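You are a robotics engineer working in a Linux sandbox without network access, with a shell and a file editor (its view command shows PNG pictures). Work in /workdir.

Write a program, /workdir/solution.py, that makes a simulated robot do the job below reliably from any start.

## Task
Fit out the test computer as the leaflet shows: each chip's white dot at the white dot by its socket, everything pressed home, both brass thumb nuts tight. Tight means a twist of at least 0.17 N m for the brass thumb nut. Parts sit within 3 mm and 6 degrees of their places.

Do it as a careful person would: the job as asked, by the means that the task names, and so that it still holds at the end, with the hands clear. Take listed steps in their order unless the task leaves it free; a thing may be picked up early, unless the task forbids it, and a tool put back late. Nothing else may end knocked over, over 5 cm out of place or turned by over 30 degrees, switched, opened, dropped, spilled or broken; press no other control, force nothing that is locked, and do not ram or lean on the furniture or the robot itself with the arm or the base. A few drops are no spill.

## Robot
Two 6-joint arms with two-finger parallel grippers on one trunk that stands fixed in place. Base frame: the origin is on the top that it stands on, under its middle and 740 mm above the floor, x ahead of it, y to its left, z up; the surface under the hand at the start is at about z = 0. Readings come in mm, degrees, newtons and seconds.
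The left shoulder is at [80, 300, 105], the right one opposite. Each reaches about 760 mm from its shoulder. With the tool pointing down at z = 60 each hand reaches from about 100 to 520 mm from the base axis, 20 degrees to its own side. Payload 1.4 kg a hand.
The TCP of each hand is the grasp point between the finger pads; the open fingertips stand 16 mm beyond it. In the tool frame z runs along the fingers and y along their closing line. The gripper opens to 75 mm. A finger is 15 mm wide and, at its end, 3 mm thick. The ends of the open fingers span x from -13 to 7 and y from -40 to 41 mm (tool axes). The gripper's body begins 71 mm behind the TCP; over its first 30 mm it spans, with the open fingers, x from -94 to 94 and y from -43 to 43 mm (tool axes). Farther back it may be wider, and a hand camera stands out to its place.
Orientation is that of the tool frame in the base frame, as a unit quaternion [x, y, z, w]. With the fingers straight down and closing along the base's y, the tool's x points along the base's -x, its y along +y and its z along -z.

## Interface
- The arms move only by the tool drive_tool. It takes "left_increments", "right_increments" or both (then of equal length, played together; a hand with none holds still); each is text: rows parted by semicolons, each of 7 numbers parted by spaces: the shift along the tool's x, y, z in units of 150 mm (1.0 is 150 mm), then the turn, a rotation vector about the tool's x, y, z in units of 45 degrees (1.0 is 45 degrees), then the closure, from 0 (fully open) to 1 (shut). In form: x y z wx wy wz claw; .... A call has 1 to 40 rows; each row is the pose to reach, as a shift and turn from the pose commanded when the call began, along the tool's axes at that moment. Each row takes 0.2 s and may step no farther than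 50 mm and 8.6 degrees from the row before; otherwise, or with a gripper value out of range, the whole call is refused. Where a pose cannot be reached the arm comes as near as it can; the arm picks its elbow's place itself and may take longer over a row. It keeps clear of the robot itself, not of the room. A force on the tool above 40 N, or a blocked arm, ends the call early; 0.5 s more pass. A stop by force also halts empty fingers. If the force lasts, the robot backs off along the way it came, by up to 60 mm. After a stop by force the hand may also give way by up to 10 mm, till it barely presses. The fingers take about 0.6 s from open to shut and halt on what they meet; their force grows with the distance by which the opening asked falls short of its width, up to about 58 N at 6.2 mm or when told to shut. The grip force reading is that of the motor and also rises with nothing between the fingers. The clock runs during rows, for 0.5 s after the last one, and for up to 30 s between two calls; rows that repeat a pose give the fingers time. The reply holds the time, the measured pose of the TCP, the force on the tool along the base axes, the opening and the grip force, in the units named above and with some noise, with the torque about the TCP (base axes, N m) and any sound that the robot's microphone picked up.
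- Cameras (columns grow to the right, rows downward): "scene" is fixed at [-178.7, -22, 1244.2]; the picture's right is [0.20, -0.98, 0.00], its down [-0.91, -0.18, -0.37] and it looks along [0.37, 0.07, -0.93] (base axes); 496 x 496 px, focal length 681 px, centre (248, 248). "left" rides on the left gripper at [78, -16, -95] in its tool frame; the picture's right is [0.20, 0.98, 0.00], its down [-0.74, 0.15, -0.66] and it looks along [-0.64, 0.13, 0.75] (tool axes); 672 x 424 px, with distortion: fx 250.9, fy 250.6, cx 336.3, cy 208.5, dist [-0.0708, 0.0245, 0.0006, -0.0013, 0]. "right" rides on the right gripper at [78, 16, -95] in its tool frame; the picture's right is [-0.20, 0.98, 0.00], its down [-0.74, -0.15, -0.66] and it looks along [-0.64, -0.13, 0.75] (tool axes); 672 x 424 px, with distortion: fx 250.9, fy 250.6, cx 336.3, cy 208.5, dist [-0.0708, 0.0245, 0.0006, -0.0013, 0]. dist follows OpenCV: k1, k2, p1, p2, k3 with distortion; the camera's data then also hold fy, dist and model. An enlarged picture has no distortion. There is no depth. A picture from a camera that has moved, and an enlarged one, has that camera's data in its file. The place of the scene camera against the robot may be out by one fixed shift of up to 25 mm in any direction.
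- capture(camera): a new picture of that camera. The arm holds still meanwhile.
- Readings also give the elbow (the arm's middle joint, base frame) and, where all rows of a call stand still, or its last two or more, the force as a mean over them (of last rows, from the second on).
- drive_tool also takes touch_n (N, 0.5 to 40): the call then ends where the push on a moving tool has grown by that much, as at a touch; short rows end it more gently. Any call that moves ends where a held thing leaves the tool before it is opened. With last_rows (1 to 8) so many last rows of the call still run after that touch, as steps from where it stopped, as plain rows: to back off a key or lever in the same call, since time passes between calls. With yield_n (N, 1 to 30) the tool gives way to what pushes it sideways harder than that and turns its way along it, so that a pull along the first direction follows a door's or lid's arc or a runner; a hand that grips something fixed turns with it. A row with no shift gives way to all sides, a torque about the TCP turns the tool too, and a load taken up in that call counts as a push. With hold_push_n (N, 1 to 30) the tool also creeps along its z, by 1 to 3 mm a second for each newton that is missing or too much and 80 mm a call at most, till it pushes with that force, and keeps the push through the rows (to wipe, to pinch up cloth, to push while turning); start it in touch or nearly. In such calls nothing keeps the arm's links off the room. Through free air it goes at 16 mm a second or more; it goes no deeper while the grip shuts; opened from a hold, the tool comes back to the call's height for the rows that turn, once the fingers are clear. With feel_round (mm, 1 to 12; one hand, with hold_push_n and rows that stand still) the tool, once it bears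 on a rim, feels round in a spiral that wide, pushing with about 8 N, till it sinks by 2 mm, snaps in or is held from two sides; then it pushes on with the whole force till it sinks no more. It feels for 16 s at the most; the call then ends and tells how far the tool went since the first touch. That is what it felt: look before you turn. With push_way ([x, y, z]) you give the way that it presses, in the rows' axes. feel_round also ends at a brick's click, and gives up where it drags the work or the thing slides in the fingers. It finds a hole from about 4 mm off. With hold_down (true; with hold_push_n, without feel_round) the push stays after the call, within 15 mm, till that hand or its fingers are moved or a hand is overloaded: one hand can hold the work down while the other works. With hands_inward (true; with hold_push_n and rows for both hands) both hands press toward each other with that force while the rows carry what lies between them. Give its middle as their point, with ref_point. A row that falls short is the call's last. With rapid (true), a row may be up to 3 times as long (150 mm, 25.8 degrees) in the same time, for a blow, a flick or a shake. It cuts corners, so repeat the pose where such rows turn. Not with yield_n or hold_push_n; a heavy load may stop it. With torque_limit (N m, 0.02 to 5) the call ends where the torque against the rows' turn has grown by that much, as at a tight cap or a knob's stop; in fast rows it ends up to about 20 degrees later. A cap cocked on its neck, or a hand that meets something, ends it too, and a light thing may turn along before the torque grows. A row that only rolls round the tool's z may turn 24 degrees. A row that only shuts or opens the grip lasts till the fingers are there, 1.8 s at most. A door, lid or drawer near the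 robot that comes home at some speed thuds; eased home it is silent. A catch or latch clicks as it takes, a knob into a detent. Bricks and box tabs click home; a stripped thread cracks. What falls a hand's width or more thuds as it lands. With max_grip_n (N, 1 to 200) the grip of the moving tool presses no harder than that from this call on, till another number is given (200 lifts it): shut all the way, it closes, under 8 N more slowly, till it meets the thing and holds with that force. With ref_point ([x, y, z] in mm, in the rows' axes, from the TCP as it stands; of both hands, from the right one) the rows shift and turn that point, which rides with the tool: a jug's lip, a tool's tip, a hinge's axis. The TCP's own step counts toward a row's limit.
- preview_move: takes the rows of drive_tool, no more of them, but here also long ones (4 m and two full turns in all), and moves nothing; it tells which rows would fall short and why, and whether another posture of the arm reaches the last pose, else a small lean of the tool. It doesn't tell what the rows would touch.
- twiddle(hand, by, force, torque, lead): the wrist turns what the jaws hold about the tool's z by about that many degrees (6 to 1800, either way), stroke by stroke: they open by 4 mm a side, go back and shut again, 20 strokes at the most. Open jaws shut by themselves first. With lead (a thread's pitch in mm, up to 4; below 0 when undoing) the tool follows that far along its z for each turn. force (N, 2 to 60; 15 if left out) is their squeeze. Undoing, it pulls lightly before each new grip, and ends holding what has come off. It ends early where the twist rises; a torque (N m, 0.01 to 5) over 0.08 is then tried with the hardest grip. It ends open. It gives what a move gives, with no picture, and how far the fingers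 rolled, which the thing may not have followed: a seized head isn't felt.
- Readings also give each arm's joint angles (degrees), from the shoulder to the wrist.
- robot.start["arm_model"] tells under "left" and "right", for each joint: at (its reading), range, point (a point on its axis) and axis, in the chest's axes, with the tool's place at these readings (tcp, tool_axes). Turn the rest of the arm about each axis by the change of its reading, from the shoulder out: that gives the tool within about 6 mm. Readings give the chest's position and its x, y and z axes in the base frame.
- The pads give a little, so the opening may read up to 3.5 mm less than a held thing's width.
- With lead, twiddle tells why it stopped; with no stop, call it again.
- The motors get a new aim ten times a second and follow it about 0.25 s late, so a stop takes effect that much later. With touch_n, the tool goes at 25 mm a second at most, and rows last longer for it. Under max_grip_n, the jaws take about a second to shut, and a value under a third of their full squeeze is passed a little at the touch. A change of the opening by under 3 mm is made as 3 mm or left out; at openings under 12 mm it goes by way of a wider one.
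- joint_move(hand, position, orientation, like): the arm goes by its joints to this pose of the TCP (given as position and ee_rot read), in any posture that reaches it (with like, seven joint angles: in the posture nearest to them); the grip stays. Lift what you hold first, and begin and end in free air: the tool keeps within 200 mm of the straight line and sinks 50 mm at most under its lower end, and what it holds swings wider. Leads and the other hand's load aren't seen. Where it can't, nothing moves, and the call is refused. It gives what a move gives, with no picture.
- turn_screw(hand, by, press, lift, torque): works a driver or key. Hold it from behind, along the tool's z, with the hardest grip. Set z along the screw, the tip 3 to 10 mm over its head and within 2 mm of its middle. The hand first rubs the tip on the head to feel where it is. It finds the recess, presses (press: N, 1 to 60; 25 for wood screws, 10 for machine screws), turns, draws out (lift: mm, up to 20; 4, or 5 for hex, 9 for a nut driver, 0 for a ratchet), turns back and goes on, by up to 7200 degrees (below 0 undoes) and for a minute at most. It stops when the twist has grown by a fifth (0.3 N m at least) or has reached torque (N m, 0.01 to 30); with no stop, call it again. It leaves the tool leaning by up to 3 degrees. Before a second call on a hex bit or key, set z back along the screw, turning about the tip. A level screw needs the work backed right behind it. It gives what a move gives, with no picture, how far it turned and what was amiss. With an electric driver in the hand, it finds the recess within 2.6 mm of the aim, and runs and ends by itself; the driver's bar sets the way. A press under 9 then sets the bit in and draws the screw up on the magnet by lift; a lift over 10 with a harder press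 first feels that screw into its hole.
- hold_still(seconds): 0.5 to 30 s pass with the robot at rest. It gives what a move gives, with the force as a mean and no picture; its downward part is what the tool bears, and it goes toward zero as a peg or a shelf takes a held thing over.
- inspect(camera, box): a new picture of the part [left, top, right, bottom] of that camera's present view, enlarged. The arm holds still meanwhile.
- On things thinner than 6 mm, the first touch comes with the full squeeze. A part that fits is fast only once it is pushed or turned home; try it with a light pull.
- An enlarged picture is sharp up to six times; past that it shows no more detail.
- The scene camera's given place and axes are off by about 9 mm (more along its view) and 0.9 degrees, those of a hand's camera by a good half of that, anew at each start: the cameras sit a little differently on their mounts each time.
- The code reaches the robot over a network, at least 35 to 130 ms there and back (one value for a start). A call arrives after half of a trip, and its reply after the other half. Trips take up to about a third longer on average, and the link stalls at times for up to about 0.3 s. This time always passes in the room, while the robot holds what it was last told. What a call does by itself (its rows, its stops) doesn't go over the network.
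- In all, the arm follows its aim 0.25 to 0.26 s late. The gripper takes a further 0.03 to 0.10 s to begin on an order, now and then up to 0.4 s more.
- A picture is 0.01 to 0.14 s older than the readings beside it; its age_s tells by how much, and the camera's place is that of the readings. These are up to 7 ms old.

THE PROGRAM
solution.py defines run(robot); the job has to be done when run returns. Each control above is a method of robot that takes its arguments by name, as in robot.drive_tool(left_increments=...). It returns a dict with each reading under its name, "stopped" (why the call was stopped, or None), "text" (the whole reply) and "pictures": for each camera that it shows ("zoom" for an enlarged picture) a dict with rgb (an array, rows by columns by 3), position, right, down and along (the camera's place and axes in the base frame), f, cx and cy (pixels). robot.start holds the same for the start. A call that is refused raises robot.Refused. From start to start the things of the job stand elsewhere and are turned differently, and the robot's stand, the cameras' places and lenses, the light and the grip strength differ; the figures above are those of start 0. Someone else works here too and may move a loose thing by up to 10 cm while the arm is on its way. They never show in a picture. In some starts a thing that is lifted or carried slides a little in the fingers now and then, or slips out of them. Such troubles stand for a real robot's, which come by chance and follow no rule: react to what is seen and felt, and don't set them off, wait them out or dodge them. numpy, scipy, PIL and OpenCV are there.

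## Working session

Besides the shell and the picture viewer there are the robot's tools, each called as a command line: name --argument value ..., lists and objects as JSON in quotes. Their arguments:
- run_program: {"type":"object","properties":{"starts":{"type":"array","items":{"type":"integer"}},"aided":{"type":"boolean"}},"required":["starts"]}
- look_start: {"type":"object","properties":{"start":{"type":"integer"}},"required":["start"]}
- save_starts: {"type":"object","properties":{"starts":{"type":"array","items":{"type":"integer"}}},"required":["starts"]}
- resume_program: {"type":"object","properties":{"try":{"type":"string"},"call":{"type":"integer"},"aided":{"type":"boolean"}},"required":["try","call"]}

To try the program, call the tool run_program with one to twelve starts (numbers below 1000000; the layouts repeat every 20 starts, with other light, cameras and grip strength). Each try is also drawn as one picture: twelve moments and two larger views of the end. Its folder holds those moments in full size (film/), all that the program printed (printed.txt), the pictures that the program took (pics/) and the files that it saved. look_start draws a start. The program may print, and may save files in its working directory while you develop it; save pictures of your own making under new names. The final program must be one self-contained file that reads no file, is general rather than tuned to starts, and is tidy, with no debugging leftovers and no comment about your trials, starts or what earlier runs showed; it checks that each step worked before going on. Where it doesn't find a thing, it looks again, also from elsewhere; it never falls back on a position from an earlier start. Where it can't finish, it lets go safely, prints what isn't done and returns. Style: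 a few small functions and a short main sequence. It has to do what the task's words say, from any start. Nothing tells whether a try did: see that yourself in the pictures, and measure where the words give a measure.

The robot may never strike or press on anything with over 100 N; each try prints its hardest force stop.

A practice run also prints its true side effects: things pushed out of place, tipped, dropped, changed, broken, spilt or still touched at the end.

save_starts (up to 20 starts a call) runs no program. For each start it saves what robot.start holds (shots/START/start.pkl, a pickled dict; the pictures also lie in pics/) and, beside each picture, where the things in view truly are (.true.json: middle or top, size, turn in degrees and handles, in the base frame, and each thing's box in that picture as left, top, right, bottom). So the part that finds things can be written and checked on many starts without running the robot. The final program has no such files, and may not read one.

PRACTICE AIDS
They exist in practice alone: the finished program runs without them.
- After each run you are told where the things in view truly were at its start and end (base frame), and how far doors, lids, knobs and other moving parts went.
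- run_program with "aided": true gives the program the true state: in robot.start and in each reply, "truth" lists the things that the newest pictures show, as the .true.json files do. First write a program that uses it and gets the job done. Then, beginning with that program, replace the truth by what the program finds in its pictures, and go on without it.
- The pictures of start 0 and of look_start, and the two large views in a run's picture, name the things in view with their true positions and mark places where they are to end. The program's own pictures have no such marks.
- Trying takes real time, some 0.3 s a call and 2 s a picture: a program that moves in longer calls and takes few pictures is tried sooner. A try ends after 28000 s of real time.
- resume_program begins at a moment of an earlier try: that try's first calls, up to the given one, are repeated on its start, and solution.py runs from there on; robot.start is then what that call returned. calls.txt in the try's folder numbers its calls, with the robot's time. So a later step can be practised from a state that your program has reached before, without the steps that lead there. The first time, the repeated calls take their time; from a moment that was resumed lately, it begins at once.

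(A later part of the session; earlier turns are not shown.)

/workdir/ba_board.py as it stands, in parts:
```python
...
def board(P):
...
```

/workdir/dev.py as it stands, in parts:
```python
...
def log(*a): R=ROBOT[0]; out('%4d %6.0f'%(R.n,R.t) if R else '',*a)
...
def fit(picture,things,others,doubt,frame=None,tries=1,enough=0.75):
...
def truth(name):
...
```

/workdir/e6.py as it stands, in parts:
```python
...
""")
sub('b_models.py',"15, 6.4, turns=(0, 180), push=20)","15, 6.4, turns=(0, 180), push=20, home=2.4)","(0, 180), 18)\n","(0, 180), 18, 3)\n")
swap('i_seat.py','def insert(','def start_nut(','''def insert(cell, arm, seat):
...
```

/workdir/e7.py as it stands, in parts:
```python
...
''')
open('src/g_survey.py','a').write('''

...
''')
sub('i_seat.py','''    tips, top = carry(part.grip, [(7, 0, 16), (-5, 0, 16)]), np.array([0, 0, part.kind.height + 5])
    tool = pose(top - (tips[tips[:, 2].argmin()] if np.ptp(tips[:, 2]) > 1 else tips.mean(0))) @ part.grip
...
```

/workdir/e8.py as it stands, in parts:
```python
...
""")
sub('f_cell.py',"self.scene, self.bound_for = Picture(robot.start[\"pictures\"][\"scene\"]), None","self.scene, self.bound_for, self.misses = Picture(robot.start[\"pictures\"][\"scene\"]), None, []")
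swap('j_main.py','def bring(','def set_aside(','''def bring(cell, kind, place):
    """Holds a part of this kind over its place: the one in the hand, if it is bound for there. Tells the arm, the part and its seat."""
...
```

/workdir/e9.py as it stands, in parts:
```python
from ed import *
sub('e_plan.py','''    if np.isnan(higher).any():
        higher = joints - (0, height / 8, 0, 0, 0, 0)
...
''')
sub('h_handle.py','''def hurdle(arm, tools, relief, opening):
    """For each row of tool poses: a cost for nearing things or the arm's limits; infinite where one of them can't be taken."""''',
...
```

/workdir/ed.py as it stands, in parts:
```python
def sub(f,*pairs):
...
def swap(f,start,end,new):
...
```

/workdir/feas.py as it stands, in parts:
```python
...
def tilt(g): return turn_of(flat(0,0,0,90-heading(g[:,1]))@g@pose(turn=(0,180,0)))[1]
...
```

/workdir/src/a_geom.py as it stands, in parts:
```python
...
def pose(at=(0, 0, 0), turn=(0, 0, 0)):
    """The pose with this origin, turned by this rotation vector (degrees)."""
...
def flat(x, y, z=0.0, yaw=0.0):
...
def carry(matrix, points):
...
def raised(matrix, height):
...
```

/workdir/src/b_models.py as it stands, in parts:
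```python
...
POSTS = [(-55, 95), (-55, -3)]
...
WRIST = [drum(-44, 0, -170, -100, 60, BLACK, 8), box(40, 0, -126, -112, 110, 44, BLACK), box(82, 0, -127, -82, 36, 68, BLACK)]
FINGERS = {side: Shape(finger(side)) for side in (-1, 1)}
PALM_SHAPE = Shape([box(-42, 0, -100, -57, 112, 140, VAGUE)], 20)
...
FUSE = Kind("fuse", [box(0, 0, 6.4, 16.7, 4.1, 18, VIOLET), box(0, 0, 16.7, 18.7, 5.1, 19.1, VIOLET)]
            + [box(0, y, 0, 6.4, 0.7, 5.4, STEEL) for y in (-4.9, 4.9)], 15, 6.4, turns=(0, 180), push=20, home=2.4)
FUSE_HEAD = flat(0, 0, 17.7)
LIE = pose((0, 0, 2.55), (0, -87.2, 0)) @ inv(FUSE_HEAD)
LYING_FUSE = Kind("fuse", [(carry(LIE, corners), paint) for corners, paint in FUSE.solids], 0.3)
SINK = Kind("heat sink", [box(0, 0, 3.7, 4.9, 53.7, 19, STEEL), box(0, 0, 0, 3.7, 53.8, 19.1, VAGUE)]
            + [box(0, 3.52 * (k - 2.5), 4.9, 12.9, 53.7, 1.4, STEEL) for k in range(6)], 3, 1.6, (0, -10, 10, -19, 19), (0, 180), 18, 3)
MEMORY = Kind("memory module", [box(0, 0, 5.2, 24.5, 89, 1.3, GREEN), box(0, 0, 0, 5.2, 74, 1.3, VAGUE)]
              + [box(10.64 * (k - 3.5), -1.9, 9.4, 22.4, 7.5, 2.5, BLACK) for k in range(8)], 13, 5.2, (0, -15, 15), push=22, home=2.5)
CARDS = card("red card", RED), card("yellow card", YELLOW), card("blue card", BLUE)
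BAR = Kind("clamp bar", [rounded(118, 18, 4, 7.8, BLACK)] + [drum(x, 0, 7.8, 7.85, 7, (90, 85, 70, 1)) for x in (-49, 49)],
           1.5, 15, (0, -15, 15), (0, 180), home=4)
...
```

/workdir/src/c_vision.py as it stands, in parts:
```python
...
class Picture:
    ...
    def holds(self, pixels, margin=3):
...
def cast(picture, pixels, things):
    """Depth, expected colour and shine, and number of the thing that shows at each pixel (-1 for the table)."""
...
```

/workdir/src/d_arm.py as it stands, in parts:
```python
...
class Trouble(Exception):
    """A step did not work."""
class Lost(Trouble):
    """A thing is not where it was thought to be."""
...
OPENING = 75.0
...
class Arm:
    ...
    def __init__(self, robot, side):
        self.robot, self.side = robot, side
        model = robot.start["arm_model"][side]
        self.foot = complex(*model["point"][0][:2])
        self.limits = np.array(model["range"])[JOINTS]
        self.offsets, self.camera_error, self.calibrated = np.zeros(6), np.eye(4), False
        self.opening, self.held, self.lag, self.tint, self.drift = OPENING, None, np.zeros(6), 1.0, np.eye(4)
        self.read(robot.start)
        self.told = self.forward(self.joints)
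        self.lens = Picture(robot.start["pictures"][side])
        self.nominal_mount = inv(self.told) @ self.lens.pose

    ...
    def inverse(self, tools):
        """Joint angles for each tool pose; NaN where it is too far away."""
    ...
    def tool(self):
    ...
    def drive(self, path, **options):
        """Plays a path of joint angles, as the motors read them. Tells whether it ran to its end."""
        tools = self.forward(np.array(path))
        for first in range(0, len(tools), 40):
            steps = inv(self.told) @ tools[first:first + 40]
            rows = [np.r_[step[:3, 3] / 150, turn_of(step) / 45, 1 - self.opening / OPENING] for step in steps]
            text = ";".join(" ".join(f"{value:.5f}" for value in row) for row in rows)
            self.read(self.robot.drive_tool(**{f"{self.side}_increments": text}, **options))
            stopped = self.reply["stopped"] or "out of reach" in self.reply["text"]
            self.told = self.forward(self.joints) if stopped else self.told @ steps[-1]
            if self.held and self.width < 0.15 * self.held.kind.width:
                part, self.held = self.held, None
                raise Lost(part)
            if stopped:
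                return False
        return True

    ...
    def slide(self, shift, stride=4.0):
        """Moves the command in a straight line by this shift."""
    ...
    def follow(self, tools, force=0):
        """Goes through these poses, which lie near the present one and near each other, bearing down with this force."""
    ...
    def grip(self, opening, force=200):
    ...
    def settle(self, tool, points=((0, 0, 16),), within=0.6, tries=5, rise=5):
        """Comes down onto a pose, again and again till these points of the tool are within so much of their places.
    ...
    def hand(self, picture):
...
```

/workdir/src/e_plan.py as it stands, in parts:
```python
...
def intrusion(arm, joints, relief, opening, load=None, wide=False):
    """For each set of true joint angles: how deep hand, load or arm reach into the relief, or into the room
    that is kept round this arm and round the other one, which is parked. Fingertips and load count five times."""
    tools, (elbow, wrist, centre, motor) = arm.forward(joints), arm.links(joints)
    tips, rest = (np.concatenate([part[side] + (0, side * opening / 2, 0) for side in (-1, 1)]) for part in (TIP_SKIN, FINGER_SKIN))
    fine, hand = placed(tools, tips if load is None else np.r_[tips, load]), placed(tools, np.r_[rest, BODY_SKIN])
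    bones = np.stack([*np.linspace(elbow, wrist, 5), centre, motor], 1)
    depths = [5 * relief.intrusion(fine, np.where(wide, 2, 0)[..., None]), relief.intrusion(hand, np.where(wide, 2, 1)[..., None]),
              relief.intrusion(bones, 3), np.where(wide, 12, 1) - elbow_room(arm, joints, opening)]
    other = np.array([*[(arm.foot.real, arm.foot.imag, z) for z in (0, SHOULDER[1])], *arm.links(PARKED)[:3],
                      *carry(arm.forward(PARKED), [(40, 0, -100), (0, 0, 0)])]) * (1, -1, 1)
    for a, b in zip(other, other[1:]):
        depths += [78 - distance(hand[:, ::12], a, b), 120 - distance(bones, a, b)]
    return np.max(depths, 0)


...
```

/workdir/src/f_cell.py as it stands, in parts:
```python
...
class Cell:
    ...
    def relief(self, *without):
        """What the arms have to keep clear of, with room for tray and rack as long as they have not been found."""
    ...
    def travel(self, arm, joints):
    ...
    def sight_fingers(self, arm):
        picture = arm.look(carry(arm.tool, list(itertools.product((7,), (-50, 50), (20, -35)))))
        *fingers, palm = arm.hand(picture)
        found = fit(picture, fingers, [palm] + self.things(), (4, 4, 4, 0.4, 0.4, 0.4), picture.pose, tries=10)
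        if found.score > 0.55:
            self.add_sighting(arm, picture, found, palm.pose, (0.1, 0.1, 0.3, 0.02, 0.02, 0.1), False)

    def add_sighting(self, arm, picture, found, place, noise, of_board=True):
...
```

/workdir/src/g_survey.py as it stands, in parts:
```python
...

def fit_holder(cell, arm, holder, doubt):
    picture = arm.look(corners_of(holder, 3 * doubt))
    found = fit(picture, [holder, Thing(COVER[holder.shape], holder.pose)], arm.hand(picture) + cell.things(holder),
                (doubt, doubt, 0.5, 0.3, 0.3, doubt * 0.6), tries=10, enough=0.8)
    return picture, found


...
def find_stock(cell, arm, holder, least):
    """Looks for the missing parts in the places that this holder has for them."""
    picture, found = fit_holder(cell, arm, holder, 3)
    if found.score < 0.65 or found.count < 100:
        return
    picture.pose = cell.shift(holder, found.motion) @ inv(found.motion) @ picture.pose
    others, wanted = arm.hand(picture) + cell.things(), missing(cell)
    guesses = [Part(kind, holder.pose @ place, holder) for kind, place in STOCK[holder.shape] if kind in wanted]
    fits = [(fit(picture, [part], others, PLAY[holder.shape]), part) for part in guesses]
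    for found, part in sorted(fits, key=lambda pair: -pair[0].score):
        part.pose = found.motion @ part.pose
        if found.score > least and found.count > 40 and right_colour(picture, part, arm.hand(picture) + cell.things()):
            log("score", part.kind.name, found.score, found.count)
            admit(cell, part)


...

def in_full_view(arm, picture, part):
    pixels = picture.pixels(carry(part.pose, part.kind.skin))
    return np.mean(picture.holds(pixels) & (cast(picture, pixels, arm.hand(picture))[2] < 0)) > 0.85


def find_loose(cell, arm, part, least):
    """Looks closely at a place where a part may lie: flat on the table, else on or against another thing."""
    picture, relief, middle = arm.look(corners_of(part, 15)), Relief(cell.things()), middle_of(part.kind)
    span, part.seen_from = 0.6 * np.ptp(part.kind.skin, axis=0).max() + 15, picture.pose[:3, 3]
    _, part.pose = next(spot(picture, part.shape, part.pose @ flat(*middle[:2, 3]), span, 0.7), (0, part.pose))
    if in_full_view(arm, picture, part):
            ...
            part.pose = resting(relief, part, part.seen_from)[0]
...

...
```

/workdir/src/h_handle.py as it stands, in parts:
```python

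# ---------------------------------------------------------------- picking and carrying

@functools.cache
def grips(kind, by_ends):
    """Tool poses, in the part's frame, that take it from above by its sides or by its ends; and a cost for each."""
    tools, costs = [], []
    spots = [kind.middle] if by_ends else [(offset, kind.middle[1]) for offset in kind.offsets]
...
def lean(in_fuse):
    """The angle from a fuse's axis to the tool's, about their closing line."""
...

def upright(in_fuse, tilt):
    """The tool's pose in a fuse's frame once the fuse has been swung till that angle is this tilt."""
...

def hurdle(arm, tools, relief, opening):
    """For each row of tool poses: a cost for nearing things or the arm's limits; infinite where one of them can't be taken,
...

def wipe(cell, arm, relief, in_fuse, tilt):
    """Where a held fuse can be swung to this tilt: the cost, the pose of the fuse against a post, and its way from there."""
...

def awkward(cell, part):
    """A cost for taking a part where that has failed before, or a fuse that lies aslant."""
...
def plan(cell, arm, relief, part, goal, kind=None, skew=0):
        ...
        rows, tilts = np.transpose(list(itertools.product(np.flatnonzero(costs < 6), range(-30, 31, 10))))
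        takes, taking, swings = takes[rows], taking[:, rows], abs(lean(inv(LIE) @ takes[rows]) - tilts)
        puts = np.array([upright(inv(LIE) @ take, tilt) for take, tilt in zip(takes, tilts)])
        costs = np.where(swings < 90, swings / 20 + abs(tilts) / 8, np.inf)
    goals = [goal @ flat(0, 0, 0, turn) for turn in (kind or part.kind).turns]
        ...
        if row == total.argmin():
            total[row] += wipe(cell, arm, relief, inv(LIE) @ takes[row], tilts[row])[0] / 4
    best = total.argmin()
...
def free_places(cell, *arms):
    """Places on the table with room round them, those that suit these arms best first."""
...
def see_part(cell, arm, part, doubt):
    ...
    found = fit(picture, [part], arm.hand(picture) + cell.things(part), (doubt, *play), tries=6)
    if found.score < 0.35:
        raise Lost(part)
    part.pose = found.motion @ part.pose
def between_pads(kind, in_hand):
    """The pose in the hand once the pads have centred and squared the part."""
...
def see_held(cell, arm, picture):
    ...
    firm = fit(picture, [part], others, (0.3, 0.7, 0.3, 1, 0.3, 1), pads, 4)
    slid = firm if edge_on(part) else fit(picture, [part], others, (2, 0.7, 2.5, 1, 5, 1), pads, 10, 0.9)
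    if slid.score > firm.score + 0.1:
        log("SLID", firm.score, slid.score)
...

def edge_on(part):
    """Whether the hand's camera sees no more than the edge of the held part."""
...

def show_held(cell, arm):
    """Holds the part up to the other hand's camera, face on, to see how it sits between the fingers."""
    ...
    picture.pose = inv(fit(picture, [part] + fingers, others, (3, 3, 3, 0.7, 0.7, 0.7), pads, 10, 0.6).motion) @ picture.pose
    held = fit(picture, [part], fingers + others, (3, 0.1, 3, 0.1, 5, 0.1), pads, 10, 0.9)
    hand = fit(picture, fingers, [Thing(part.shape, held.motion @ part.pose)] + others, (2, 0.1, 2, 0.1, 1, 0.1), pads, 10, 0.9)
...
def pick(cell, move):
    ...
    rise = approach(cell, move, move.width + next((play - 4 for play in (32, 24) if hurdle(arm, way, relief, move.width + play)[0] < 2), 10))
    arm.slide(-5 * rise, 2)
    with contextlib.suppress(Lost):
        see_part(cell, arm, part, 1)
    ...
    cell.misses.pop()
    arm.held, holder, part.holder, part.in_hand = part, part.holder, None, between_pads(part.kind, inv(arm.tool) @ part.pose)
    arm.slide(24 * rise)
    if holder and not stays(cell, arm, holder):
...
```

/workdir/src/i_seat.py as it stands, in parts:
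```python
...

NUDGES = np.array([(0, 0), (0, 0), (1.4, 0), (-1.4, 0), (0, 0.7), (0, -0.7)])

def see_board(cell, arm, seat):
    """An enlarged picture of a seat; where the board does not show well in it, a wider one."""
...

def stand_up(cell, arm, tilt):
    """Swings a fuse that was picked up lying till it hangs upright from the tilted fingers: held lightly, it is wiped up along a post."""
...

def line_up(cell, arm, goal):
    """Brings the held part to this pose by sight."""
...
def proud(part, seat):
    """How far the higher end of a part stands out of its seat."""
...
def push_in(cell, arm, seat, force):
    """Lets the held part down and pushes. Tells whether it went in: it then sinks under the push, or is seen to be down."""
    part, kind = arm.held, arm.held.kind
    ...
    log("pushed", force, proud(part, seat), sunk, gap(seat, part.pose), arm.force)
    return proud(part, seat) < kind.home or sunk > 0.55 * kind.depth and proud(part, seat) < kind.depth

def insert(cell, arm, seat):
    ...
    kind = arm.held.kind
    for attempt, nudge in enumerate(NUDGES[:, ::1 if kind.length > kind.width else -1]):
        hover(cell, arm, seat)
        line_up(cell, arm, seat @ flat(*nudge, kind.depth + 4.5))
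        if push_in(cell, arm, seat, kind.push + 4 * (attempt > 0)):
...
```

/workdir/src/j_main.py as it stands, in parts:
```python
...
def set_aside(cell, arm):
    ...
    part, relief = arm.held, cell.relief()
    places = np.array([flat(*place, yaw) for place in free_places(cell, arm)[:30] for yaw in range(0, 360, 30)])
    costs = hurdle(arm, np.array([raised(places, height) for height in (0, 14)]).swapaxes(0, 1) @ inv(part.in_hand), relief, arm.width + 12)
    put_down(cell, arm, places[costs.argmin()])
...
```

```bash
cd /workdir && cp -r src old/src_ctx9 && cat ed.py && cat > e1.py <<'EOF'
from ed import *
sub('e_plan.py', "np.stack([*np.linspace(elbow, wrist, 5), centre, motor], 1)", "np.stack([elbow + (0, 33, 0), *np.linspace(elbow, wrist, 5), centre, motor], 1)")
sub('b_models.py', "(0, 180), 18, 3)", "(0, 180), 18, 1.2)")
sub('f_cell.py', "self.add_sighting(arm, picture, found, palm.pose, (0.1", "self.add_sighting(arm, picture, found, palm.pose @ ROUNDING, (0.1")
sub('b_models.py', "FINGERS = {side:", "ROUNDING = pose((0.8, 0, 0.8))    # the hand's own camera sees the rounded fingertips this much short\nFINGERS = {side:")
# survey
swap('g_survey.py', "def in_full_view(", "def find_loose(", "")
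sub('g_survey.py', "def fit_holder(", '''def in_full_view(arm, picture, part):
    pixels = picture.pixels(carry(part.pose, part.kind.skin))
    return np.mean(picture.holds(pixels) & (cast(picture, pixels, arm.hand(picture))[2] < 0)) > 0.93


def fit_holder(''')
sub('g_survey.py', "for part in guesses]\n    for found, part", "for part in guesses if in_full_view(arm, picture, part)]\n    for found, part")
# loss detection
sub('d_arm.py', "self.width < 0.15 * self.held.kind.width", "self.width < 0.7 * self.held_width - 0.35",
    "        self.opening, self.held, self.lag, self.tint, self.drift = OPENING, None, np.zeros(6), 1.0, np.eye(4)\n",
    "        self.opening, self.held, self.held_width = OPENING, None, 0.0\n        self.lag, self.tint, self.drift = np.zeros(6), 1.0, np.eye(4)\n")
sub('h_handle.py', "    arm.held, holder, part.holder, part.in_hand = part, part.holder, None, between_pads(part.kind, inv(arm.tool) @ part.pose)\n",
    "    arm.held, arm.held_width, holder = part, arm.width, part.holder\n    part.holder, part.in_hand = None, between_pads(part.kind, inv(arm.tool) @ part.pose)\n",
    "    arm.slide(-5 * rise, 2)\n", "    arm.slide(-(7 if part.kind is LYING_FUSE else 5.5) * rise, 2)\n",
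    "if found.score < 0.35:\n        raise Lost(part)", "if found.score < 0.58:\n        raise Lost(part)")
# fuse
swap('h_handle.py', "def upright(", "def hurdle(", '''def swung(in_fuse, angle):
    """The tool's pose in a fuse's frame once the fuse has been swung between the pads by this angle."""
    return FUSE_HEAD @ pose(turn=(0, angle, 0)) @ inv(FUSE_HEAD) @ in_fuse


''')
swap('h_handle.py', "def wipe(", "def awkward(", '''def wipe(cell, arm, relief, in_fuse, angle):
    """Where a held fuse can be swung by this angle, or by as much of it as will go at once: the cost,
    the pose of the fuse against a post, its way from there, and the tool's pose on it."""
    angle = np.clip(angle, -MOST_SWING, MOST_SWING)
    side, reach, hold = np.sign(angle), FUSE_HEAD[2, 3] * abs(np.sin(np.radians(angle))), swung(in_fuse, angle)
    way = np.array([flat(side * away, 0, height) for away, height in ((reach + 8, -12), (reach + 4, -21), (0, 0), (12, 10))])
    walls = np.array([cell.board.pose @ flat(*post, 56, yaw) @ flat(side * 6.9, 0) for post in POSTS for yaw in range(30, 360, 60)])
    costs = hurdle(arm, walls[:, None] @ way @ hold, relief, FUSE.width)
    return costs.min(), walls[costs.argmin()], way, hold


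''')
sub('h_handle.py', "swings = takes[rows], taking[:, rows], abs(lean(inv(LIE) @ takes[rows]) - tilts)", "swings = takes[rows], taking[:, rows], lean(inv(LIE) @ takes[rows]) - tilts",
    "np.array([upright(inv(LIE) @ take, tilt) for take, tilt in zip(takes, tilts)])", "np.array([swung(inv(LIE) @ take, swing) for take, swing in zip(takes, swings)])",
    "np.where(swings < 90, swings / 20 + abs(tilts) / 8, np.inf)", "np.where(abs(swings) < 110, abs(swings) / 20 + 1.5 * (abs(swings) > MOST_SWING) + abs(tilts) / 8, np.inf)",
    "inv(LIE) @ takes[row], tilts[row])", "inv(LIE) @ takes[row], swings[row])",
    "# ---------------------------------------------------------------- picking and carrying\n\n", "# ---------------------------------------------------------------- picking and carrying\n\nMOST_SWING = 60\n\n\n")
sub('h_handle.py', "slid = firm if edge_on(part) else fit(", "slid = firm if part.kind in (FUSE, MEMORY, *CARDS) else fit(", "firm.score + 0.1:", "firm.score + 0.15:")
swap('h_handle.py', "def edge_on(", "def show_held(", "")
sub('h_handle.py', "def show_held(cell, arm):", "def show_held(cell, arm, doubt=5):", "(3, 0.1, 3, 0.1, 5, 0.1), pads, 10, 0.9)", "(3, 0.1, 3, 0.1, doubt, 0.1), pads, 2 * doubt, 0.9)")
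swap('i_seat.py', "def stand_up(", "def line_up(", '''def swing_fuse(cell, arm, angle):
    """Swings the held fuse between the pads: held lightly, it is wiped up along a post."""
    cost, wall, way, hold = wipe(cell, arm, cell.relief(), inv(arm.held.in_hand), angle)
    if cost == np.inf:
        raise Trouble("there is no room to stand the fuse up")
    cell.travel(arm, arm.inverse(wall @ way[0] @ hold))
    see_board(cell, arm, wall)
    arm.settle(wall @ way[1] @ hold, within=1)
    arm.grip(0, 3)
    side, reach, aways = np.sign(angle), abs(way[1, 0, 3]) - 4, []
    for push in range(6, 45, 3):
        arm.follow([wall @ flat(side * (reach - push), 0, min(push - 24, 8)) @ hold])
        aways.append(side * (inv(wall) @ arm.tool @ inv(hold))[0, 3])
        log("wipe", push, (inv(wall) @ arm.tool @ inv(hold))[:3, 3], arm.force, arm.reply[arm.side + "_grasp_force"], arm.width, [t for t in truth("fuse") if t[1][0] > 30])
        if sum(away < 2.5 for away in aways) > 2:
            break
    arm.grip(0, 50)
    arm.held.in_hand = inv(hold)
    arm.follow([wall @ way[3] @ hold])


def stand_up(cell, arm, tilt):
    """Turns a fuse that was picked up lying till it hangs upright from fingers with this tilt."""
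    part = arm.held
    part.kind, part.in_hand = FUSE, part.in_hand @ LIE
    for attempt in range(5):
        show_held(cell, arm, 25 if attempt else 5)
        angle = lean(inv(part.in_hand)) - tilt
        log("stood", angle, tilt, [t for t in truth("fuse") if t[1][0] > 30])
        if abs(angle) < 6 + 2 * attempt:
            return
        swing_fuse(cell, arm, angle)
    raise Trouble("the fuse can't be stood up")


def hover(cell, arm, seat):
    show_held(cell, arm)
    cell.travel(arm, arm.inverse(raised(seat, arm.held.kind.depth + 14) @ inv(arm.held.in_hand)))


''')
sub('i_seat.py', "NUDGES = np.array([(0, 0), (0, 0), (1.4, 0), (-1.4, 0), (0, 0.7), (0, -0.7)])", "NUDGES = [(0, 0), (0, 0), (0.9, 0), (-0.9, 0), (1.8, 0), (-1.8, 0), (0, 0.6), (0, -0.6)]",
    "return proud(part, seat) < kind.home or sunk > 0.55 * kind.depth and proud(part, seat) < kind.depth", "return proud(part, seat) < kind.home + 1.5 and (sunk > 0.45 * kind.depth or kind is BAR)",
    "enumerate(NUDGES[:, ::1 if kind.length > kind.width else -1])", "enumerate(NUDGES)",
    "line_up(cell, arm, seat @ flat(*nudge, kind.depth + 4.5))", "line_up(cell, arm, pose(arm.tool[:3, :2] @ nudge) @ raised(seat, kind.depth + 4.5))",
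    "it then sinks under the push, or is seen to be down.", "it then sinks under the push, and is seen to be down.")
sub('j_main.py', "    places = np.array([flat(*place, yaw) for place in free_places(cell, arm)[:30] for yaw in range(0, 360, 30)])\n",
'''    tipped = [pose(turn=(0, tip, 0)) for tip in ((-90, 90, -45, 45, 0) if part.kind is FUSE else (0,))]
    places = np.array([flat(*place, yaw) @ raised(tip, -carry(tip, part.kind.skin)[:, 2].min())
                       for place in free_places(cell, arm)[:20] for yaw in range(0, 360, 30) for tip in tipped])
''')
EOF
python e1.py && python -c "import core" && cat old/sol_full.py res.sh && sed -n 120,200p dev.py && grep -h "pushed" runs/062_*/log.txt | awk '{print $4,$5,$6}' | head -120 | tr '\n' ';' | cut -c1-2500
```

```text
def sub(f,*pairs):
    s=open('/workdir/src/'+f).read()
    for a,b in zip(pairs[::2],pairs[1::2]):
        assert a in s,(f,a)
        s=s.replace(a,b)
    open('/workdir/src/'+f,'w').write(s)
def swap(f,start,end,new):
    s=open('/workdir/src/'+f).read(); a=s.index(start); b=s.index(end,a) if end else len(s)
    open('/workdir/src/'+f,'w').write(s[:a]+new+s[b:])
import sys; sys.path.insert(0,'/workdir')
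from dev import *
RESUME=None
def body(robot):
    if RESUME: cell=resume(robot,*RESUME)
    else: cell=Cell(robot); set_up(cell); checkpoint()
    done=sum(p.holder is cell.board for p in cell.parts)
    try:
        for k,(kind,place) in list(enumerate(SEATS))[done:]:
            log('STEP',k,kind.name); do_step(cell,kind,place); checkpoint(); done=k+1
    except Trouble as e: print('stopped',e); log('STOPPED',e)
    finally: print('steps done',done)
    stand_back(cell)
def run(robot): harness(robot,body)
#!/bin/bash
# res.sh RUN CALL [LAST_STEP]
sed "s/^RESUME=None/RESUME=('$1',$2)/; s/\[done:\]/[done:${3:-}]/" old/sol_full.py > solution.py
    R=ROBOT[0]=Robot(robot); t=time.time(); c=time.process_time()
    try: body(R)
    except Exception: s=traceback.format_exc(); log(s); print(s[-700:])
    finally:
        dump(FITS,'fits.pkl'); dump(DRIVES,'drives.pkl'); dump(CELL[0],'cell.pkl'); print('calls',R.n,'robot s %.0f real %.0f (in calls %.0f) cpu %.0f'%(R.t,time.time()-t,R.real,time.process_time()-c))
def show(run,idx,cols=3,size=(560,354),crop=False,f='/workdir/v/a.png',refit=False):
    F=undump(run,'fits.pkl'); ims=[]
    for i in idx:
        d=F[i]; p=d['pic'].get(); m,s=d['motion'],d['score']
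        if refit: r=_fit(p,d['things'],d['others'],d['doubt'],d['frame'],d['tries'],d['enough']); m,s=r.motion,r.score
        ims.append(label(overlay(p,[Thing(t.shape,m@t.pose) for t in d['things']],d['others'],2 if size[0]>680 or crop else 1,crop),f"#{i} c{p.call[0] if p.call else 0} {d['name']} {s:.2f}"))
    sheet(ims,cols,f,size)
def true_pose(t):
    c=np.array(t['centre']); return flat(c[0],c[1],t['foot_top_z'][0],t['yaw'])
KINDS={'processor chip':PROCESSOR,'video chip':VIDEO,'test rom chip':ROM,'clock chip':CLOCK,'heat sink':SINK,'blade fuse':FUSE,'memory module':MEMORY,'red plug-in card':CARDS[0],'yellow plug-in card':CARDS[1],'blue plug-in card':CARDS[2],'card clamp bar':BAR,'brass thumb nut':NUT}
def setup6(robot,arms=('left',)):
    cell=Cell(robot); cell.board.pose=find_board(cell.scene,[],(300,100),450,(10,10,.3,.1,.1,4))[1]
    for arm in cell.arms:
        if arm.side in arms:
            cell.calibrate(arm)
            if len(arms)>1: park(cell,arm)
    C=cell.board.pose@inv(flat(315,30,0,-90))@flat(0,2)
    return parts6(cell)
def parts6(cell):
    C=cell.board.pose@inv(flat(315,30,0,-90))@flat(0,2)
    tray,rack=cell.holders=[Thing(TRAY,C@flat(248,262,0,-93)@flat(6.5,23.7)),Thing(RACK,C@flat(240,-208,0,-89)@flat(2.5,0))]
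    L=[(PROCESSOR,flat(203,226,11.5,-93)),(VIDEO,flat(295,262,11.5,87)),(ROM,flat(251,290,11.5,-93)),(ROM,flat(207,300,11.5,87)),(CLOCK,flat(248,222,11.5,-93)),(SINK,flat(459,330,0,49)),(BAR,flat(451,63,0,92)),(NUT,flat(456,-52)),(NUT,flat(434,-195))]
    L+=[(LYING_FUSE,flat(x,y,0,a+90)@flat(-8.3,0)) for x,y,a in ((151,112,65),(147,27,143))]
    cell.parts=[Part(k,C@T,tray if i<5 else None) for i,(k,T) in enumerate(L)]
    cell.parts+=[Part(MEMORY,rack.pose@pose((0,-95+28*k,7.5),(2,0,0)),rack) for k in range(4)]+[Part(CARDS[c],rack.pose@pose((0,25+34*k,7.5),(1.5,0,0)),rack) for k,c in enumerate((0,2,1))]
    return cell
def park(cell,arm): cell.travel(arm,np.array([0,-20,85,70,90,0.]))
def show2(items,cols=4,size=(500,316),crop=True):
    ims=[]
    for run,i in items:
        run=glob.glob(f'/workdir/runs/{run}')[0]; d=fits_of(run)[i]; p=d['pic'].get()
        im=overlay(p,[Thing(t.shape,d['motion']@t.pose) for t in d['things']],d['others'],2 if crop else 1,crop)
        k=min(size[0]/im.shape[1],size[1]/im.shape[0]); ims.append(label(cv2.resize(im,None,fx=k,fy=k,interpolation=cv2.INTER_AREA if k<1 else cv2.INTER_CUBIC),f"{run.split('start')[1]}#{i} {d['name']} {d['score']:.2f}"))
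    sheet(ims,cols)
@functools.cache
def fits_of(run): return undump(run,'fits.pkl')
20 1.7690889947589332 6.302561735876154;20 -2.189534898128898 5.61464694483022;22 1.7399617427267378 4.775147420637332;22 2.1158494225157987 4.590888869000729;22 2.358814394154482 4.873062373543021;22 2.6282047767358994 5.009098238956334;26 0.7735893378356636 6.157308255768527;26 1.533219305903425 7.027941116404165;26 2.3327230294017003 6.48649317212417;3.0 0.935491671148658 -0.013423828638138957;-4 6.786670983199654 [;-4 5.812695190679461 [;20 -1.382048047858013 5.3453017023121205;20 0.5440071999880636 5.326325167151587;20 -1.376498215221897 5.426364324895232;22 1.0456582374983843 4.510155085155539;22 1.2074544464990582 4.309085928321068;22 0.4603120008154785 4.889256320238822;22 1.3588220618229974 4.307493259047568;26 1.3073133736152784 5.743299349448179;26 1.557810775320558 5.888980836203359;26 0.9769460716085395 5.961378154078247;3.0 0.5553583406213038 -0.10030166073886448;-4 7.072468608141649 [;-4 5.78459553704832 [;20 0.5187261130000649 5.4388661482495095;20 3.1315328556284174 2.9909221719936525;24 3.35151585529466 -0.00024814053524835344;24 2.070709185432335 -0.3283290769598324;20 -1.6124754071228613 5.773794980416156;20 0.374020764264376 4.88997605676132;20 -0.3001727586638762 5.186280264006847;22 1.3850489648599371 4.51650607336606;22 1.6643544080523527 4.219571291392519;22 1.0349396284749166 5.0333595886392075;22 1.3899322186076457 5.014083323774578;26 1.1745780431163735 5.9633984357060825;26 1.7298299549860756 5.988592955143105;26 1.3263505499506625 6.291495289230511;3.0 1.1568460869067851 0.08257366507599784;-4 7.007279020768192 [;-4 7.696455954560757 [;20 5.53139757689863 -0.1864052497564188;24 5.242023831907128 -0.046292100005572934;24 5.413383344068154 -0.20132586775565642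;24 5.162993131987244 -0.2510287199693906;24 -1.3449285108089972 6.387488669165606;20 5.218566881804369 0.2880542089960514;24 5.263794461718919 -0.06846087998077621;24 5.032999716715602 0.1576052629108986;24 4.966517201026406 0.2795292325851335;24 4.950371759808522 0.0978486139063719;24 5.24809522374847 0.28081997272061443;20 -0.5601382328216666 5.820070636740944;22 2.0303785245181394 4.694881594347244;22 1.8595010862028327 4.945310152021371;22 2.226911338213629 4.9503752015509335;22 1.2863874167133236 4.8707619171813406;26 1.459159773441441 7.013732419104798;26 3.1932273368811743 7.2057850164447075;26 2.5243041244767026 6.501440049410746;3.0 1.4325931539881487 -0.07383338440126863;-4 14.081548369396165 [;-4 19.340591492638307 [;-4 14.23452574574208 [;-4 7.01683080640546 [;
```

```bash
cd /workdir && cp old/sol_full.py solution.py && cat > s.sh <<'EOF'
#!/bin/bash
python summ.py "$@" | sed 's/(0\.[5-9][0-9])//g; s/(1\.00)//g; s/\( look\)\{4,\}/ look+/g' | cut -c1-${W:-400}
EOF
chmod +x s.sh
```

```text
(no output)
```

run_program --starts '[22,24,25,28]' --aided true

```text
start 22: the program ran to its end; ended at 2164 s after 1024 calls; force stops 0; side effects: none; picture: runs/063_start22/film.png
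truly, at the start (base frame, mm): card clamp bar middle [479.0, 227.0, 4.0], turned -16.0 degrees; processor chip middle [255.0, 386.0, 16.0], turned -83.0 degrees; video chip middle [340.0, 438.0, 16.0], turned 97.0 degrees; test rom chip middle [246.0, 459.0, 16.0], turned 97.0 degrees; test rom chip middle [292.0, 458.0, 16.0], turned -83.0 degrees; clock chip middle [300.0, 390.0, 18.0], turned -83.0 degrees; heat sink middle [81.0, 447.0, 6.0], turned 29.0 degrees; blade fuse middle [146.0, 128.0, 3.0], turned 146.0 degrees; blade fuse middle [358.0, 357.0, 3.0], turned 45.0 degrees; memory module middle [158.0, -41.0, 20.0], turned -96.0 degrees; memory module middle [186.0, -44.0, 20.0], turned -96.0 degrees; memory module middle [214.0, -47.0, 20.0], turned -96.0 degrees; memory module middle [242.0, -50.0, 20.0], turned -96.0 degrees; blue plug-in card middle [311.0, -57.0, 41.0], turned -96.0 degrees; yellow plug-in card middle [345.0, -61.0, 41.0], turned -96.0 degrees; red plug-in card middle [277.0, -54.0, 41.0], turned -96.0 degrees
truly, at the end (base frame, mm): card clamp bar middle [362.0, 235.0, 90.0], turned 90.0 degrees; processor chip middle [277.0, 268.0, 20.0], turned -90.0 degrees; video chip middle [277.0, 196.0, 20.0], turned -90.0 degrees; test rom chip middle [277.0, 134.0, 20.0], turned -90.0 degrees; test rom chip middle [277.0, 83.0, 20.0], turned -90.0 degrees; clock chip middle [237.0, 272.0, 22.0], turned -90.0 degrees; heat sink middle [277.0, 196.0, 29.0], turned -90.0 degrees; blade fuse middle [239.0, 206.0, 27.0], turned 90.0 degrees; blade fuse middle [239.0, 164.0, 27.0], turned 90.0 degrees; memory module middle [400.0, 112.0, 29.0], turned -90.0 degrees; memory module middle [376.0, 112.0, 29.0], turned -90.0 degrees; memory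 module middle [352.0, 112.0, 29.0], turned -90.0 degrees; memory module middle [328.0, 112.0, 29.0], turned -90.0 degrees; blue plug-in card middle [334.0, 235.0, 52.0], turned -90.0 degrees; yellow plug-in card middle [360.0, 235.0, 52.0], turned -90.0 degrees; red plug-in card middle [386.0, 235.0, 52.0], turned -90.0 degrees
steps done 18
calls 1024 robot s 2164 real 1294 (in calls 1096) cpu 171

start 24: the program ran to its end; ended at 2423 s after 1196 calls; force stops 0; side effects: none; picture: runs/063_start24/film.png
truly, at the start (base frame, mm): card clamp bar middle [463.0, 92.0, 4.0], turned 8.0 degrees; processor chip middle [235.0, 256.0, 16.0], turned -101.0 degrees; video chip middle [331.0, 280.0, 16.0], turned 79.0 degrees; test rom chip middle [249.0, 329.0, 16.0], turned 79.0 degrees; test rom chip middle [292.0, 314.0, 16.0], turned -101.0 degrees; clock chip middle [279.0, 247.0, 18.0], turned -101.0 degrees; heat sink middle [532.0, 330.0, 6.0], turned -73.0 degrees; blade fuse middle [467.0, 247.0, 3.0], turned 121.0 degrees; blade fuse middle [155.0, 254.0, 3.0], turned -51.0 degrees; memory module middle [189.0, -211.0, 20.0], turned -85.0 degrees; memory module middle [217.0, -209.0, 20.0], turned -85.0 degrees; memory module middle [245.0, -207.0, 20.0], turned -85.0 degrees; memory module middle [273.0, -204.0, 20.0], turned -85.0 degrees; blue plug-in card middle [342.0, -199.0, 41.0], turned -85.0 degrees; yellow plug-in card middle [376.0, -196.0, 41.0], turned -85.0 degrees; red plug-in card middle [308.0, -201.0, 41.0], turned -85.0 degrees
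truly, at the end (base frame, mm): card clamp bar middle [361.0, 85.0, 90.0], turned 90.0 degrees; processor chip middle [277.0, 118.0, 20.0], turned -90.0 degrees; video chip middle [277.0, 46.0, 20.0], turned -90.0 degrees; test rom chip middle [277.0, -16.0, 20.0], turned -90.0 degrees; test rom chip middle [277.0, -67.0, 20.0], turned -90.0 degrees; clock chip middle [237.0, 122.0, 23.0], turned -90.0 degrees; heat sink middle [277.0, 46.0, 29.0], turned -90.0 degrees; blade fuse middle [239.0, 56.0, 27.0], turned 90.0 degrees; blade fuse middle [239.0, 14.0, 27.0], turned -90.0 degrees; memory module middle [328.0, -38.0, 29.0], turned -90.0 degrees; memory module middle [352.0, -38.0, 29.0], turned -90.0 degrees; memory module middle [376.0, -38.0, 29.0], turned -90.0 degrees; memory module middle [400.0, -38.0, 29.0], turned -90.0 degrees; blue plug-in card middle [334.0, 85.0, 52.0], turned -90.0 degrees; yellow plug-in card middle [360.0, 85.0, 52.0], turned -90.0 degrees; red plug-in card middle [386.0, 85.0, 52.0], turned -90.0 degrees
steps done 18
calls 1196 robot s 2423 real 1515 (in calls 1300) cpu 189

start 25: the program ran to its end; ended at 2255 s after 1074 calls; force stops 0; side effects: none; picture: runs/063_start25/film.png
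truly, at the start (base frame, mm): card clamp bar middle [464.0, 65.0, 4.0], turned -12.0 degrees; processor chip middle [233.0, 273.0, 16.0], turned -97.0 degrees; video chip middle [328.0, 302.0, 16.0], turned 83.0 degrees; test rom chip middle [243.0, 346.0, 16.0], turned 83.0 degrees; test rom chip middle [287.0, 334.0, 16.0], turned -97.0 degrees; clock chip middle [278.0, 266.0, 18.0], turned -97.0 degrees; heat sink middle [487.0, 285.0, 6.0], turned -128.0 degrees; blade fuse middle [489.0, 213.0, 3.0], turned 84.0 degrees; blade fuse middle [86.0, 84.0, 3.0], turned 151.0 degrees; memory module middle [269.0, -258.0, 20.0], turned -74.0 degrees; memory module middle [295.0, -251.0, 20.0], turned -74.0 degrees; memory module middle [322.0, -243.0, 20.0], turned -74.0 degrees; memory module middle [349.0, -235.0, 20.0], turned -74.0 degrees; blue plug-in card middle [416.0, -216.0, 41.0], turned -74.0 degrees; yellow plug-in card middle [449.0, -206.0, 41.0], turned -74.0 degrees; red plug-in card middle [384.0, -225.0, 41.0], turned -74.0 degrees
truly, at the end (base frame, mm): card clamp bar middle [362.0, 86.0, 90.0], turned 88.0 degrees; processor chip middle [278.0, 121.0, 20.0], turned -92.0 degrees; video chip middle [276.0, 49.0, 20.0], turned -92.0 degrees; test rom chip middle [272.0, -64.0, 20.0], turned -92.0 degrees; test rom chip middle [274.0, -13.0, 20.0], turned -92.0 degrees; clock chip middle [238.0, 126.0, 23.0], turned -92.0 degrees; heat sink middle [276.0, 49.0, 29.0], turned 88.0 degrees; blade fuse middle [237.0, 18.0, 27.0], turned -92.0 degrees; blade fuse middle [238.0, 60.0, 27.0], turned 88.0 degrees; memory module middle [324.0, -37.0, 29.0], turned -92.0 degrees; memory module middle [348.0, -37.0, 29.0], turned -92.0 degrees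; memory module middle [396.0, -39.0, 29.0], turned -92.0 degrees; memory module middle [372.0, -38.0, 29.0], turned -92.0 degrees; blue plug-in card middle [334.0, 86.0, 52.0], turned -92.0 degrees; yellow plug-in card middle [360.0, 85.0, 52.0], turned -92.0 degrees; red plug-in card middle [386.0, 84.0, 52.0], turned -92.0 degrees
steps done 18
calls 1074 robot s 2254 real 1386 (in calls 1174) cpu 188

start 28: the program ran to its end; ended at 1716 s after 896 calls; force stops 0; side effects: none; picture: runs/063_start28/film.png
truly, at the start (base frame, mm): card clamp bar middle [472.0, 277.0, 4.0], turned 11.0 degrees; processor chip middle [240.0, 422.0, 16.0], turned -90.0 degrees; video chip middle [330.0, 463.0, 16.0], turned 90.0 degrees; test rom chip middle [240.0, 496.0, 16.0], turned 90.0 degrees; test rom chip middle [285.0, 489.0, 16.0], turned -90.0 degrees; clock chip middle [305.0, 407.0, 12.0], turned 106.0 degrees; heat sink middle [463.0, 471.0, 6.0], turned -91.0 degrees; blade fuse middle [328.0, 574.0, 3.0], turned -137.0 degrees; blade fuse middle [273.0, 568.0, 3.0], turned 95.0 degrees; memory module middle [218.0, -53.0, 20.0], turned -76.0 degrees; memory module middle [245.0, -46.0, 20.0], turned -76.0 degrees; memory module middle [272.0, -40.0, 20.0], turned -76.0 degrees; memory module middle [300.0, -33.0, 20.0], turned -76.0 degrees; blue plug-in card middle [367.0, -17.0, 41.0], turned -76.0 degrees; yellow plug-in card middle [400.0, -9.0, 41.0], turned -76.0 degrees; red plug-in card middle [334.0, -25.0, 41.0], turned -76.0 degrees
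truly, at the end (base frame, mm): card clamp bar middle [472.0, 277.0, 4.0], turned 11.0 degrees; processor chip middle [277.0, 318.0, 20.0], turned -90.0 degrees; video chip middle [277.0, 246.0, 20.0], turned -90.0 degrees; test rom chip middle [277.0, 184.0, 20.0], turned -90.0 degrees; test rom chip middle [277.0, 133.0, 20.0], turned -90.0 degrees; clock chip middle [237.0, 322.0, 23.0], turned -90.0 degrees; heat sink middle [463.0, 471.0, 6.0], turned -91.0 degrees; blade fuse middle [452.0, 246.0, 10.0], turned -19.0 degrees; blade fuse middle [239.0, 256.0, 26.0], turned -90.0 degrees; memory module middle [218.0, -53.0, 20.0], turned -76.0 degrees; memory module middle [245.0, -46.0, 20.0], turned -76.0 degrees; memory module middle [272.0, -40.0, 20.0], turned -76.0 degrees; memory module middle [300.0, -33.0, 20.0], turned -76.0 degrees; blue plug-in card middle [367.0, -17.0, 41.0], turned -76.0 degrees; yellow plug-in card middle [400.0, -9.0, 41.0], turned -76.0 degrees; red plug-in card middle [334.0, -25.0, 41.0], turned -76.0 degrees
stopped the fuse can't be fitted (no fuse is in sight)
steps done 6
calls 896 robot s 1716 real 916 (in calls 641) cpu 252
```

```bash
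cd /workdir && W=900 ./s.sh '063_*'
```

```text
== 063_start22
102 #0 proce L t-0 H(-0.8,0.2,-0.6)... s-0.0 s-0.3
141 #1 video L t-0 H(-1.9,1.2,-1.5).. SLID.. s0.2 s0.1
182 #2 ROM L t-0 H(-0.8,-0.0,-1.9).. s0.3 s-0.1
218 #3 ROM L t-0 H(-0.1,-0.9,-2.4).. s0.1 s0.4
252 #4 clock L t-0 H(-1.2,-0.7,-2.6) SLID... s0.3 s-0.1
289 #5 fuse L t24 H(1.0,-1.6,2.1) stood-45 H(0.8,-0.6,4.5) stood-4 H(-0.1,0.1,-0.1).. p20=0.7/4.9 s0.4 s-0.3
344 #6 fuse L t-0 H(-0.5,-0.3,-1.6) stood-86 H(0.5,-1.1,3.3) stood-29 H(0.4,-0.0,1.4) stood-1 H(-0.0,0.1,0.2)... p20=0.6/5.4 s0.3 s-0.3
421 #7 heat L t10 H(0.5,0.3,1.2)... s0.5 s-0.3
460 #8 memor L t-0 H(0.3,-1.1,-0.4)... p22=1.5/4.6 s0.8 s0.5
498 #9 memor L t-0 H(0.8,-1.1,-0.9)..... p22=1.6/4.6 s0.1 s0.6
539 #10 memor L t-0 H(1.1,-1.0,0.4)....... p22=2.0/5.0 s0.1 s0.4
591 #11 memor L t-0 H(-0.1,-1.1,-0.5)... p22=1.7/4.4 s0.3 s0.7
631 #12 red L t-10 H(0.8,-0.3,0.1)... p26=1.1/6.2 s-0.1 s0.0
669 #13 yello L t-20 H(-0.1,0.2,-0.2).... p26=1.0/6.0 s0.4 s-0.0
707 #14 blue L t-10 H(1.0,0.0,0.4).... p26=0.8/6.0 s-0.4(0.29) s0.2 s-0.2
749 #15 clamp L t-10 H(-0.2,0.3,-0.2)... p3.0=0.9/0.3 s2.1 s0.9 s0.7
787 #16 thumb L t-10 H(-1.1,1.4,-1.2)... p-4=6.4 stroke-157.5..75.0 s0.8 s-0.5 s-0.7 s-0.5 s-0.7 s-0.7 s-0.7 s-0.7 s-0.6 s-0.5 T0.26 s-0.0 T0.39
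892 #17 thumb L t-20 H(-1.1,2.7,-5.5) SLID... p-4=15.6.. p-4=16.5.. p-4=7.8 stroke-150.0..60.0 s0.6 s-0.6 s-0.6 s-0.6 s-0.6 s-0.5 s-0.5 s-0.6 s-0.6 s-0.5 s-0.5 T0.17 T0.29 s-0.0 T0.20 T0.46
== 063_start24
100 #0 proce L t20 H(-1.4,0.2,-0.7)..... s0.0(0.00) s-0.2 s0.1
154 #1 video L t-0 H(-1.0,0.3,-0.9).. s0.2 s0.0
190 #2 ROM L t-0 H(-1.6,-1.4,-7.8) SLID... s0.3 s0.1
227 #3 ROM L t-10 H(-0.0,0.0,-0.0).. s0.2 s0.2
263 #4 clock L t-0 H(-0.0,-0.7,-2.2).... s0.5 s0.2
303 #5 fuse L t-20 H(0.9,-2.2,0.1) stood-87 H(-0.2,1.3,0.7) stood-28 H(0.7,0.0,2.9) stood-3 H(-0.1,0.1,-1.6)... p20=0.2/5.5 s0.1 s0.4
376 #6 fuse L t20 H(2.5,-1.8,-2.3) stood-110 H(0.8,-0.7,-2.0) stood-52 H(-0.1,0.1,-2.3) stood-2 H(0.1,-0.0,0.4).. p20=0.4/5.7 s-0.3 s-0.2
450 #7 heat L(relay) t-10 L t-0 H(0.2,2.5,0.8).... s0.1 s0.1
511 #8 memor R t-0 H(0.8,-0.4,0.3).. p22=1.2/4.9 s-0.0 s0.3
545 #9 memor R t-0 H(1.3,-0.7,0.5)... p22=1.2/4.7 s-0.1 s0.3
584 #10 memor R t-0 H(0.5,0.9,-0.2)... p22=1.4/4.5 s-0.1 s0.6
620 #11 memor R t-0 H(1.4,0.5,0.1).... p22=1.5/4.8 s0.2 s0.4
659 #12 red R t-30 H(0.6,-0.0,0.1)... p26=0.3/6.4 s0.9 s-0.0
697 #13 yello R t-30 H(0.8,3.1,0.5).... p26=1.9/6.5 s0.9 s0.7
739 #14 blue R t-20 H(1.7,-0.8,0.6)... p26=9.5/0.1 H(-0.1,0.2,-0.2)... p30=9.0/0.5 H(-0.3,0.3,-0.3).. p30=1.1/6.2 s0.5(0.47) s0.7
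811 #15 clamp L t-20 H(0.0,0.4,0.1)... p3.0=1.7/0.1 s2.2 s0.3 s0.5
847 #16 thumb R t-38 H(-1.4,2.8,-0.5)...... p-4=6.3 stroke-97.5..15.0 s0.8 s-0.2 s-0.3 T-0.01 T0.05 T0.02 T0.02 T0.01 T-0.01 T0.01 s-0.2 s-0.5 s-0.3 s-0.3 s-0.4 s-0.1 s-0.3 s-0.4 s-0.3 s-0.4 s-0.1 s-0.3 s-0.4 s-0.3 s-0.3 s-0.2 s-0.4 T0.16 T0.29 s0.2 s-0.0 T0.20 T0.28
1052 #17 thumb R t-30 H(-1.3,1.8,-1.5)... p-4=5.8 stroke-127.5..22.5 s0.7 s-0.2 s-0.5 T-0.01 T0.02 T0.01 T0.01 T0.02 T0.04 T-0.03 T0.04 T-0.01 T0.00 s-0.4 s-0.5 s-0.4 s-0.3 s-0.5 s-0.5 s-0.4 s-0.4 s-0.5 s-0.4 s-0.4 s-0.2 T0.36 s-0.3 T0.34
== 063_start25
91 #0 proce L t20 H(-0.9,-0.1,-0.1).. SLID. s0.0(0.00) s-0.3 s-0.0
130 #1 video L t-0 H(-0.2,0.1,-0.4)... s0.3 s0.1
168 #2 ROM L t-0 H(0.3,-0.6,-2.8).. s0.2 s0.2
203 #3 ROM L t-20 H(-0.3,0.3,-0.2).. s-0.0 s0.1
238 #4 clock L t-0 H(0.3,-0.6,-2.9).. s-0.0 s0.6
272 #5 fuse L t30 H(1.8,1.6,-1.8) stood-35 H(0.1,-0.1,1.8) stood-2 H(-0.0,0.1,-0.2).. p20=0.5/5.2 s0.2 s-0.0
324 #6 fuse L t-30 !!@334 Lost('the fuse is not where it was') look+ L t-20 H(0.3,-1.6,-0.5) stood-58 H(0.2,-1.4,-3.4) stood-3 H(-0.0,-0.1,-0.1).. p20=-0.2/5.6 s0.7 s0.2
405 #7 heat L t-0 H(-2.2,-0.7,0.8). SLID... s0.4 s0.2
450 #8 memor R t-0 H(-0.5,-0.1,-0.5).... p22=1.7/4.5 s0.4 s0.5
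493 #9 memor R t-0 H(-0.9,-0.3,-0.9)... p22=1.4/4.4 s-0.3 s0.1
528 #10 memor R t-0 H(-0.8,0.1,-0.6)... p22=1.3/4.9 s0.1 s0.1
563 #11 memor R t-0 H(-1.2,0.4,-0.4)... p22=1.4/4.6 s0.0 s0.1
599 #12 red R t-30 H(-0.8,0.4,-0.5).... p26=0.3/6.3 s1.5 s-0.0 s0.0
641 #13 yello R t-30 H(-0.5,5.7,0.0)... p26=2.6/6.4 s0.5 s0.0
677 #14 blue R t-20 H(-0.2,0.1,-0.2)... p26=0.8/6.0 s0.6(0.40) s0.8
713 #15 clamp L t-20 H(0.2,-0.1,0.2)... p3.0=1.3/-0.2 s1.9 s1.3
745 #16 thumb L t-38 H(-0.8,2.5,0.3)... p-4=6.9 stroke-112.5..37.5 s1.6 s-0.4 s-0.4 T0.05 T0.05 T0.04 T0.07 T0.05 T0.03 T0.08 T0.06 T0.01 T0.03 s-0.5 s-0.4 s-0.5 s-0.5 s-0.3 s-0.4 s-0.2 s-0.4 s-0.5 s-0.4 s-0.4 s-0.2 s0.0 s-0.0 T0.11 T0.28 s0.1 T0.15 T0.29
910 #17 thumb R t-30 H(-1.2,1.8,-1.0)... p-4=5.9 stroke-127.5..22.5 s1.1 s-0.4 s-0.4 T0.01 T0.01 T0.01 T0.01 T-0.01 T0.00 T-0.02 T-0.05 T-0.03 T-0.01 s-0.5 s-0.4 s-0.4 s-0.4 s-0.4 s-0.4 s-0.4 s-0.3 s-0.5 s-0.5 s-0.4 s-0.3 s-0.0 s-0.0 T0.19 T0.34 s-0.0 T0.14 T0.32
== 063_start28
104 #0 proce L t-0 H(-1.0,0.6,-0.6).. s-0.1 s-0.3
139 #1 video L t-0 H(-2.6,-0.9,-2.9)... s0.2 s0.3
179 #2 ROM L t-0 H(-2.6,-2.0,-7.7) SLID... s0.2 s0.1
220 #3 ROM L t10 H(1.1,0.4,-0.3).. s0.2 s-0.2
258 #4 clock L t10 H(1.1,-0.7,-3.9)... s0.2 s0.0
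293 #5 fuse L t27 H(3.5,-1.1,-0.9) stood-105 <stopped in row 4 (left hand): @318> !!@318 Lost('the fuse is not where it was') look+ L(relay) t-30 !!@389 Lost('the fuse is not where it was') look+ L t-30 H(-0.3,0.5,0.2) stood-57 H(-0.1,-1.2,-2.6) stood-3 H(-0.0,0.2,-0.1)... p20=0.1/5.3 s0.3 s-0.4 L t-0 H(1.5,0.3,1.3).. p20=0.8/5.1 s-0.3 s-0.3
543 #6 fuse !!@543 Trouble('no fuse is in sight') look+ !!@604 Trouble('no fuse is in sight') look+ !!@665 Trouble('no fuse is in sight') look+ !!@724 Trouble('no fuse is in sight') look+ !!@780 Trouble('no fuse is in sight') look+ !!@838 Trouble('no fuse is in sight') look+ !!@894 Trouble('no fuse is in sight')
```

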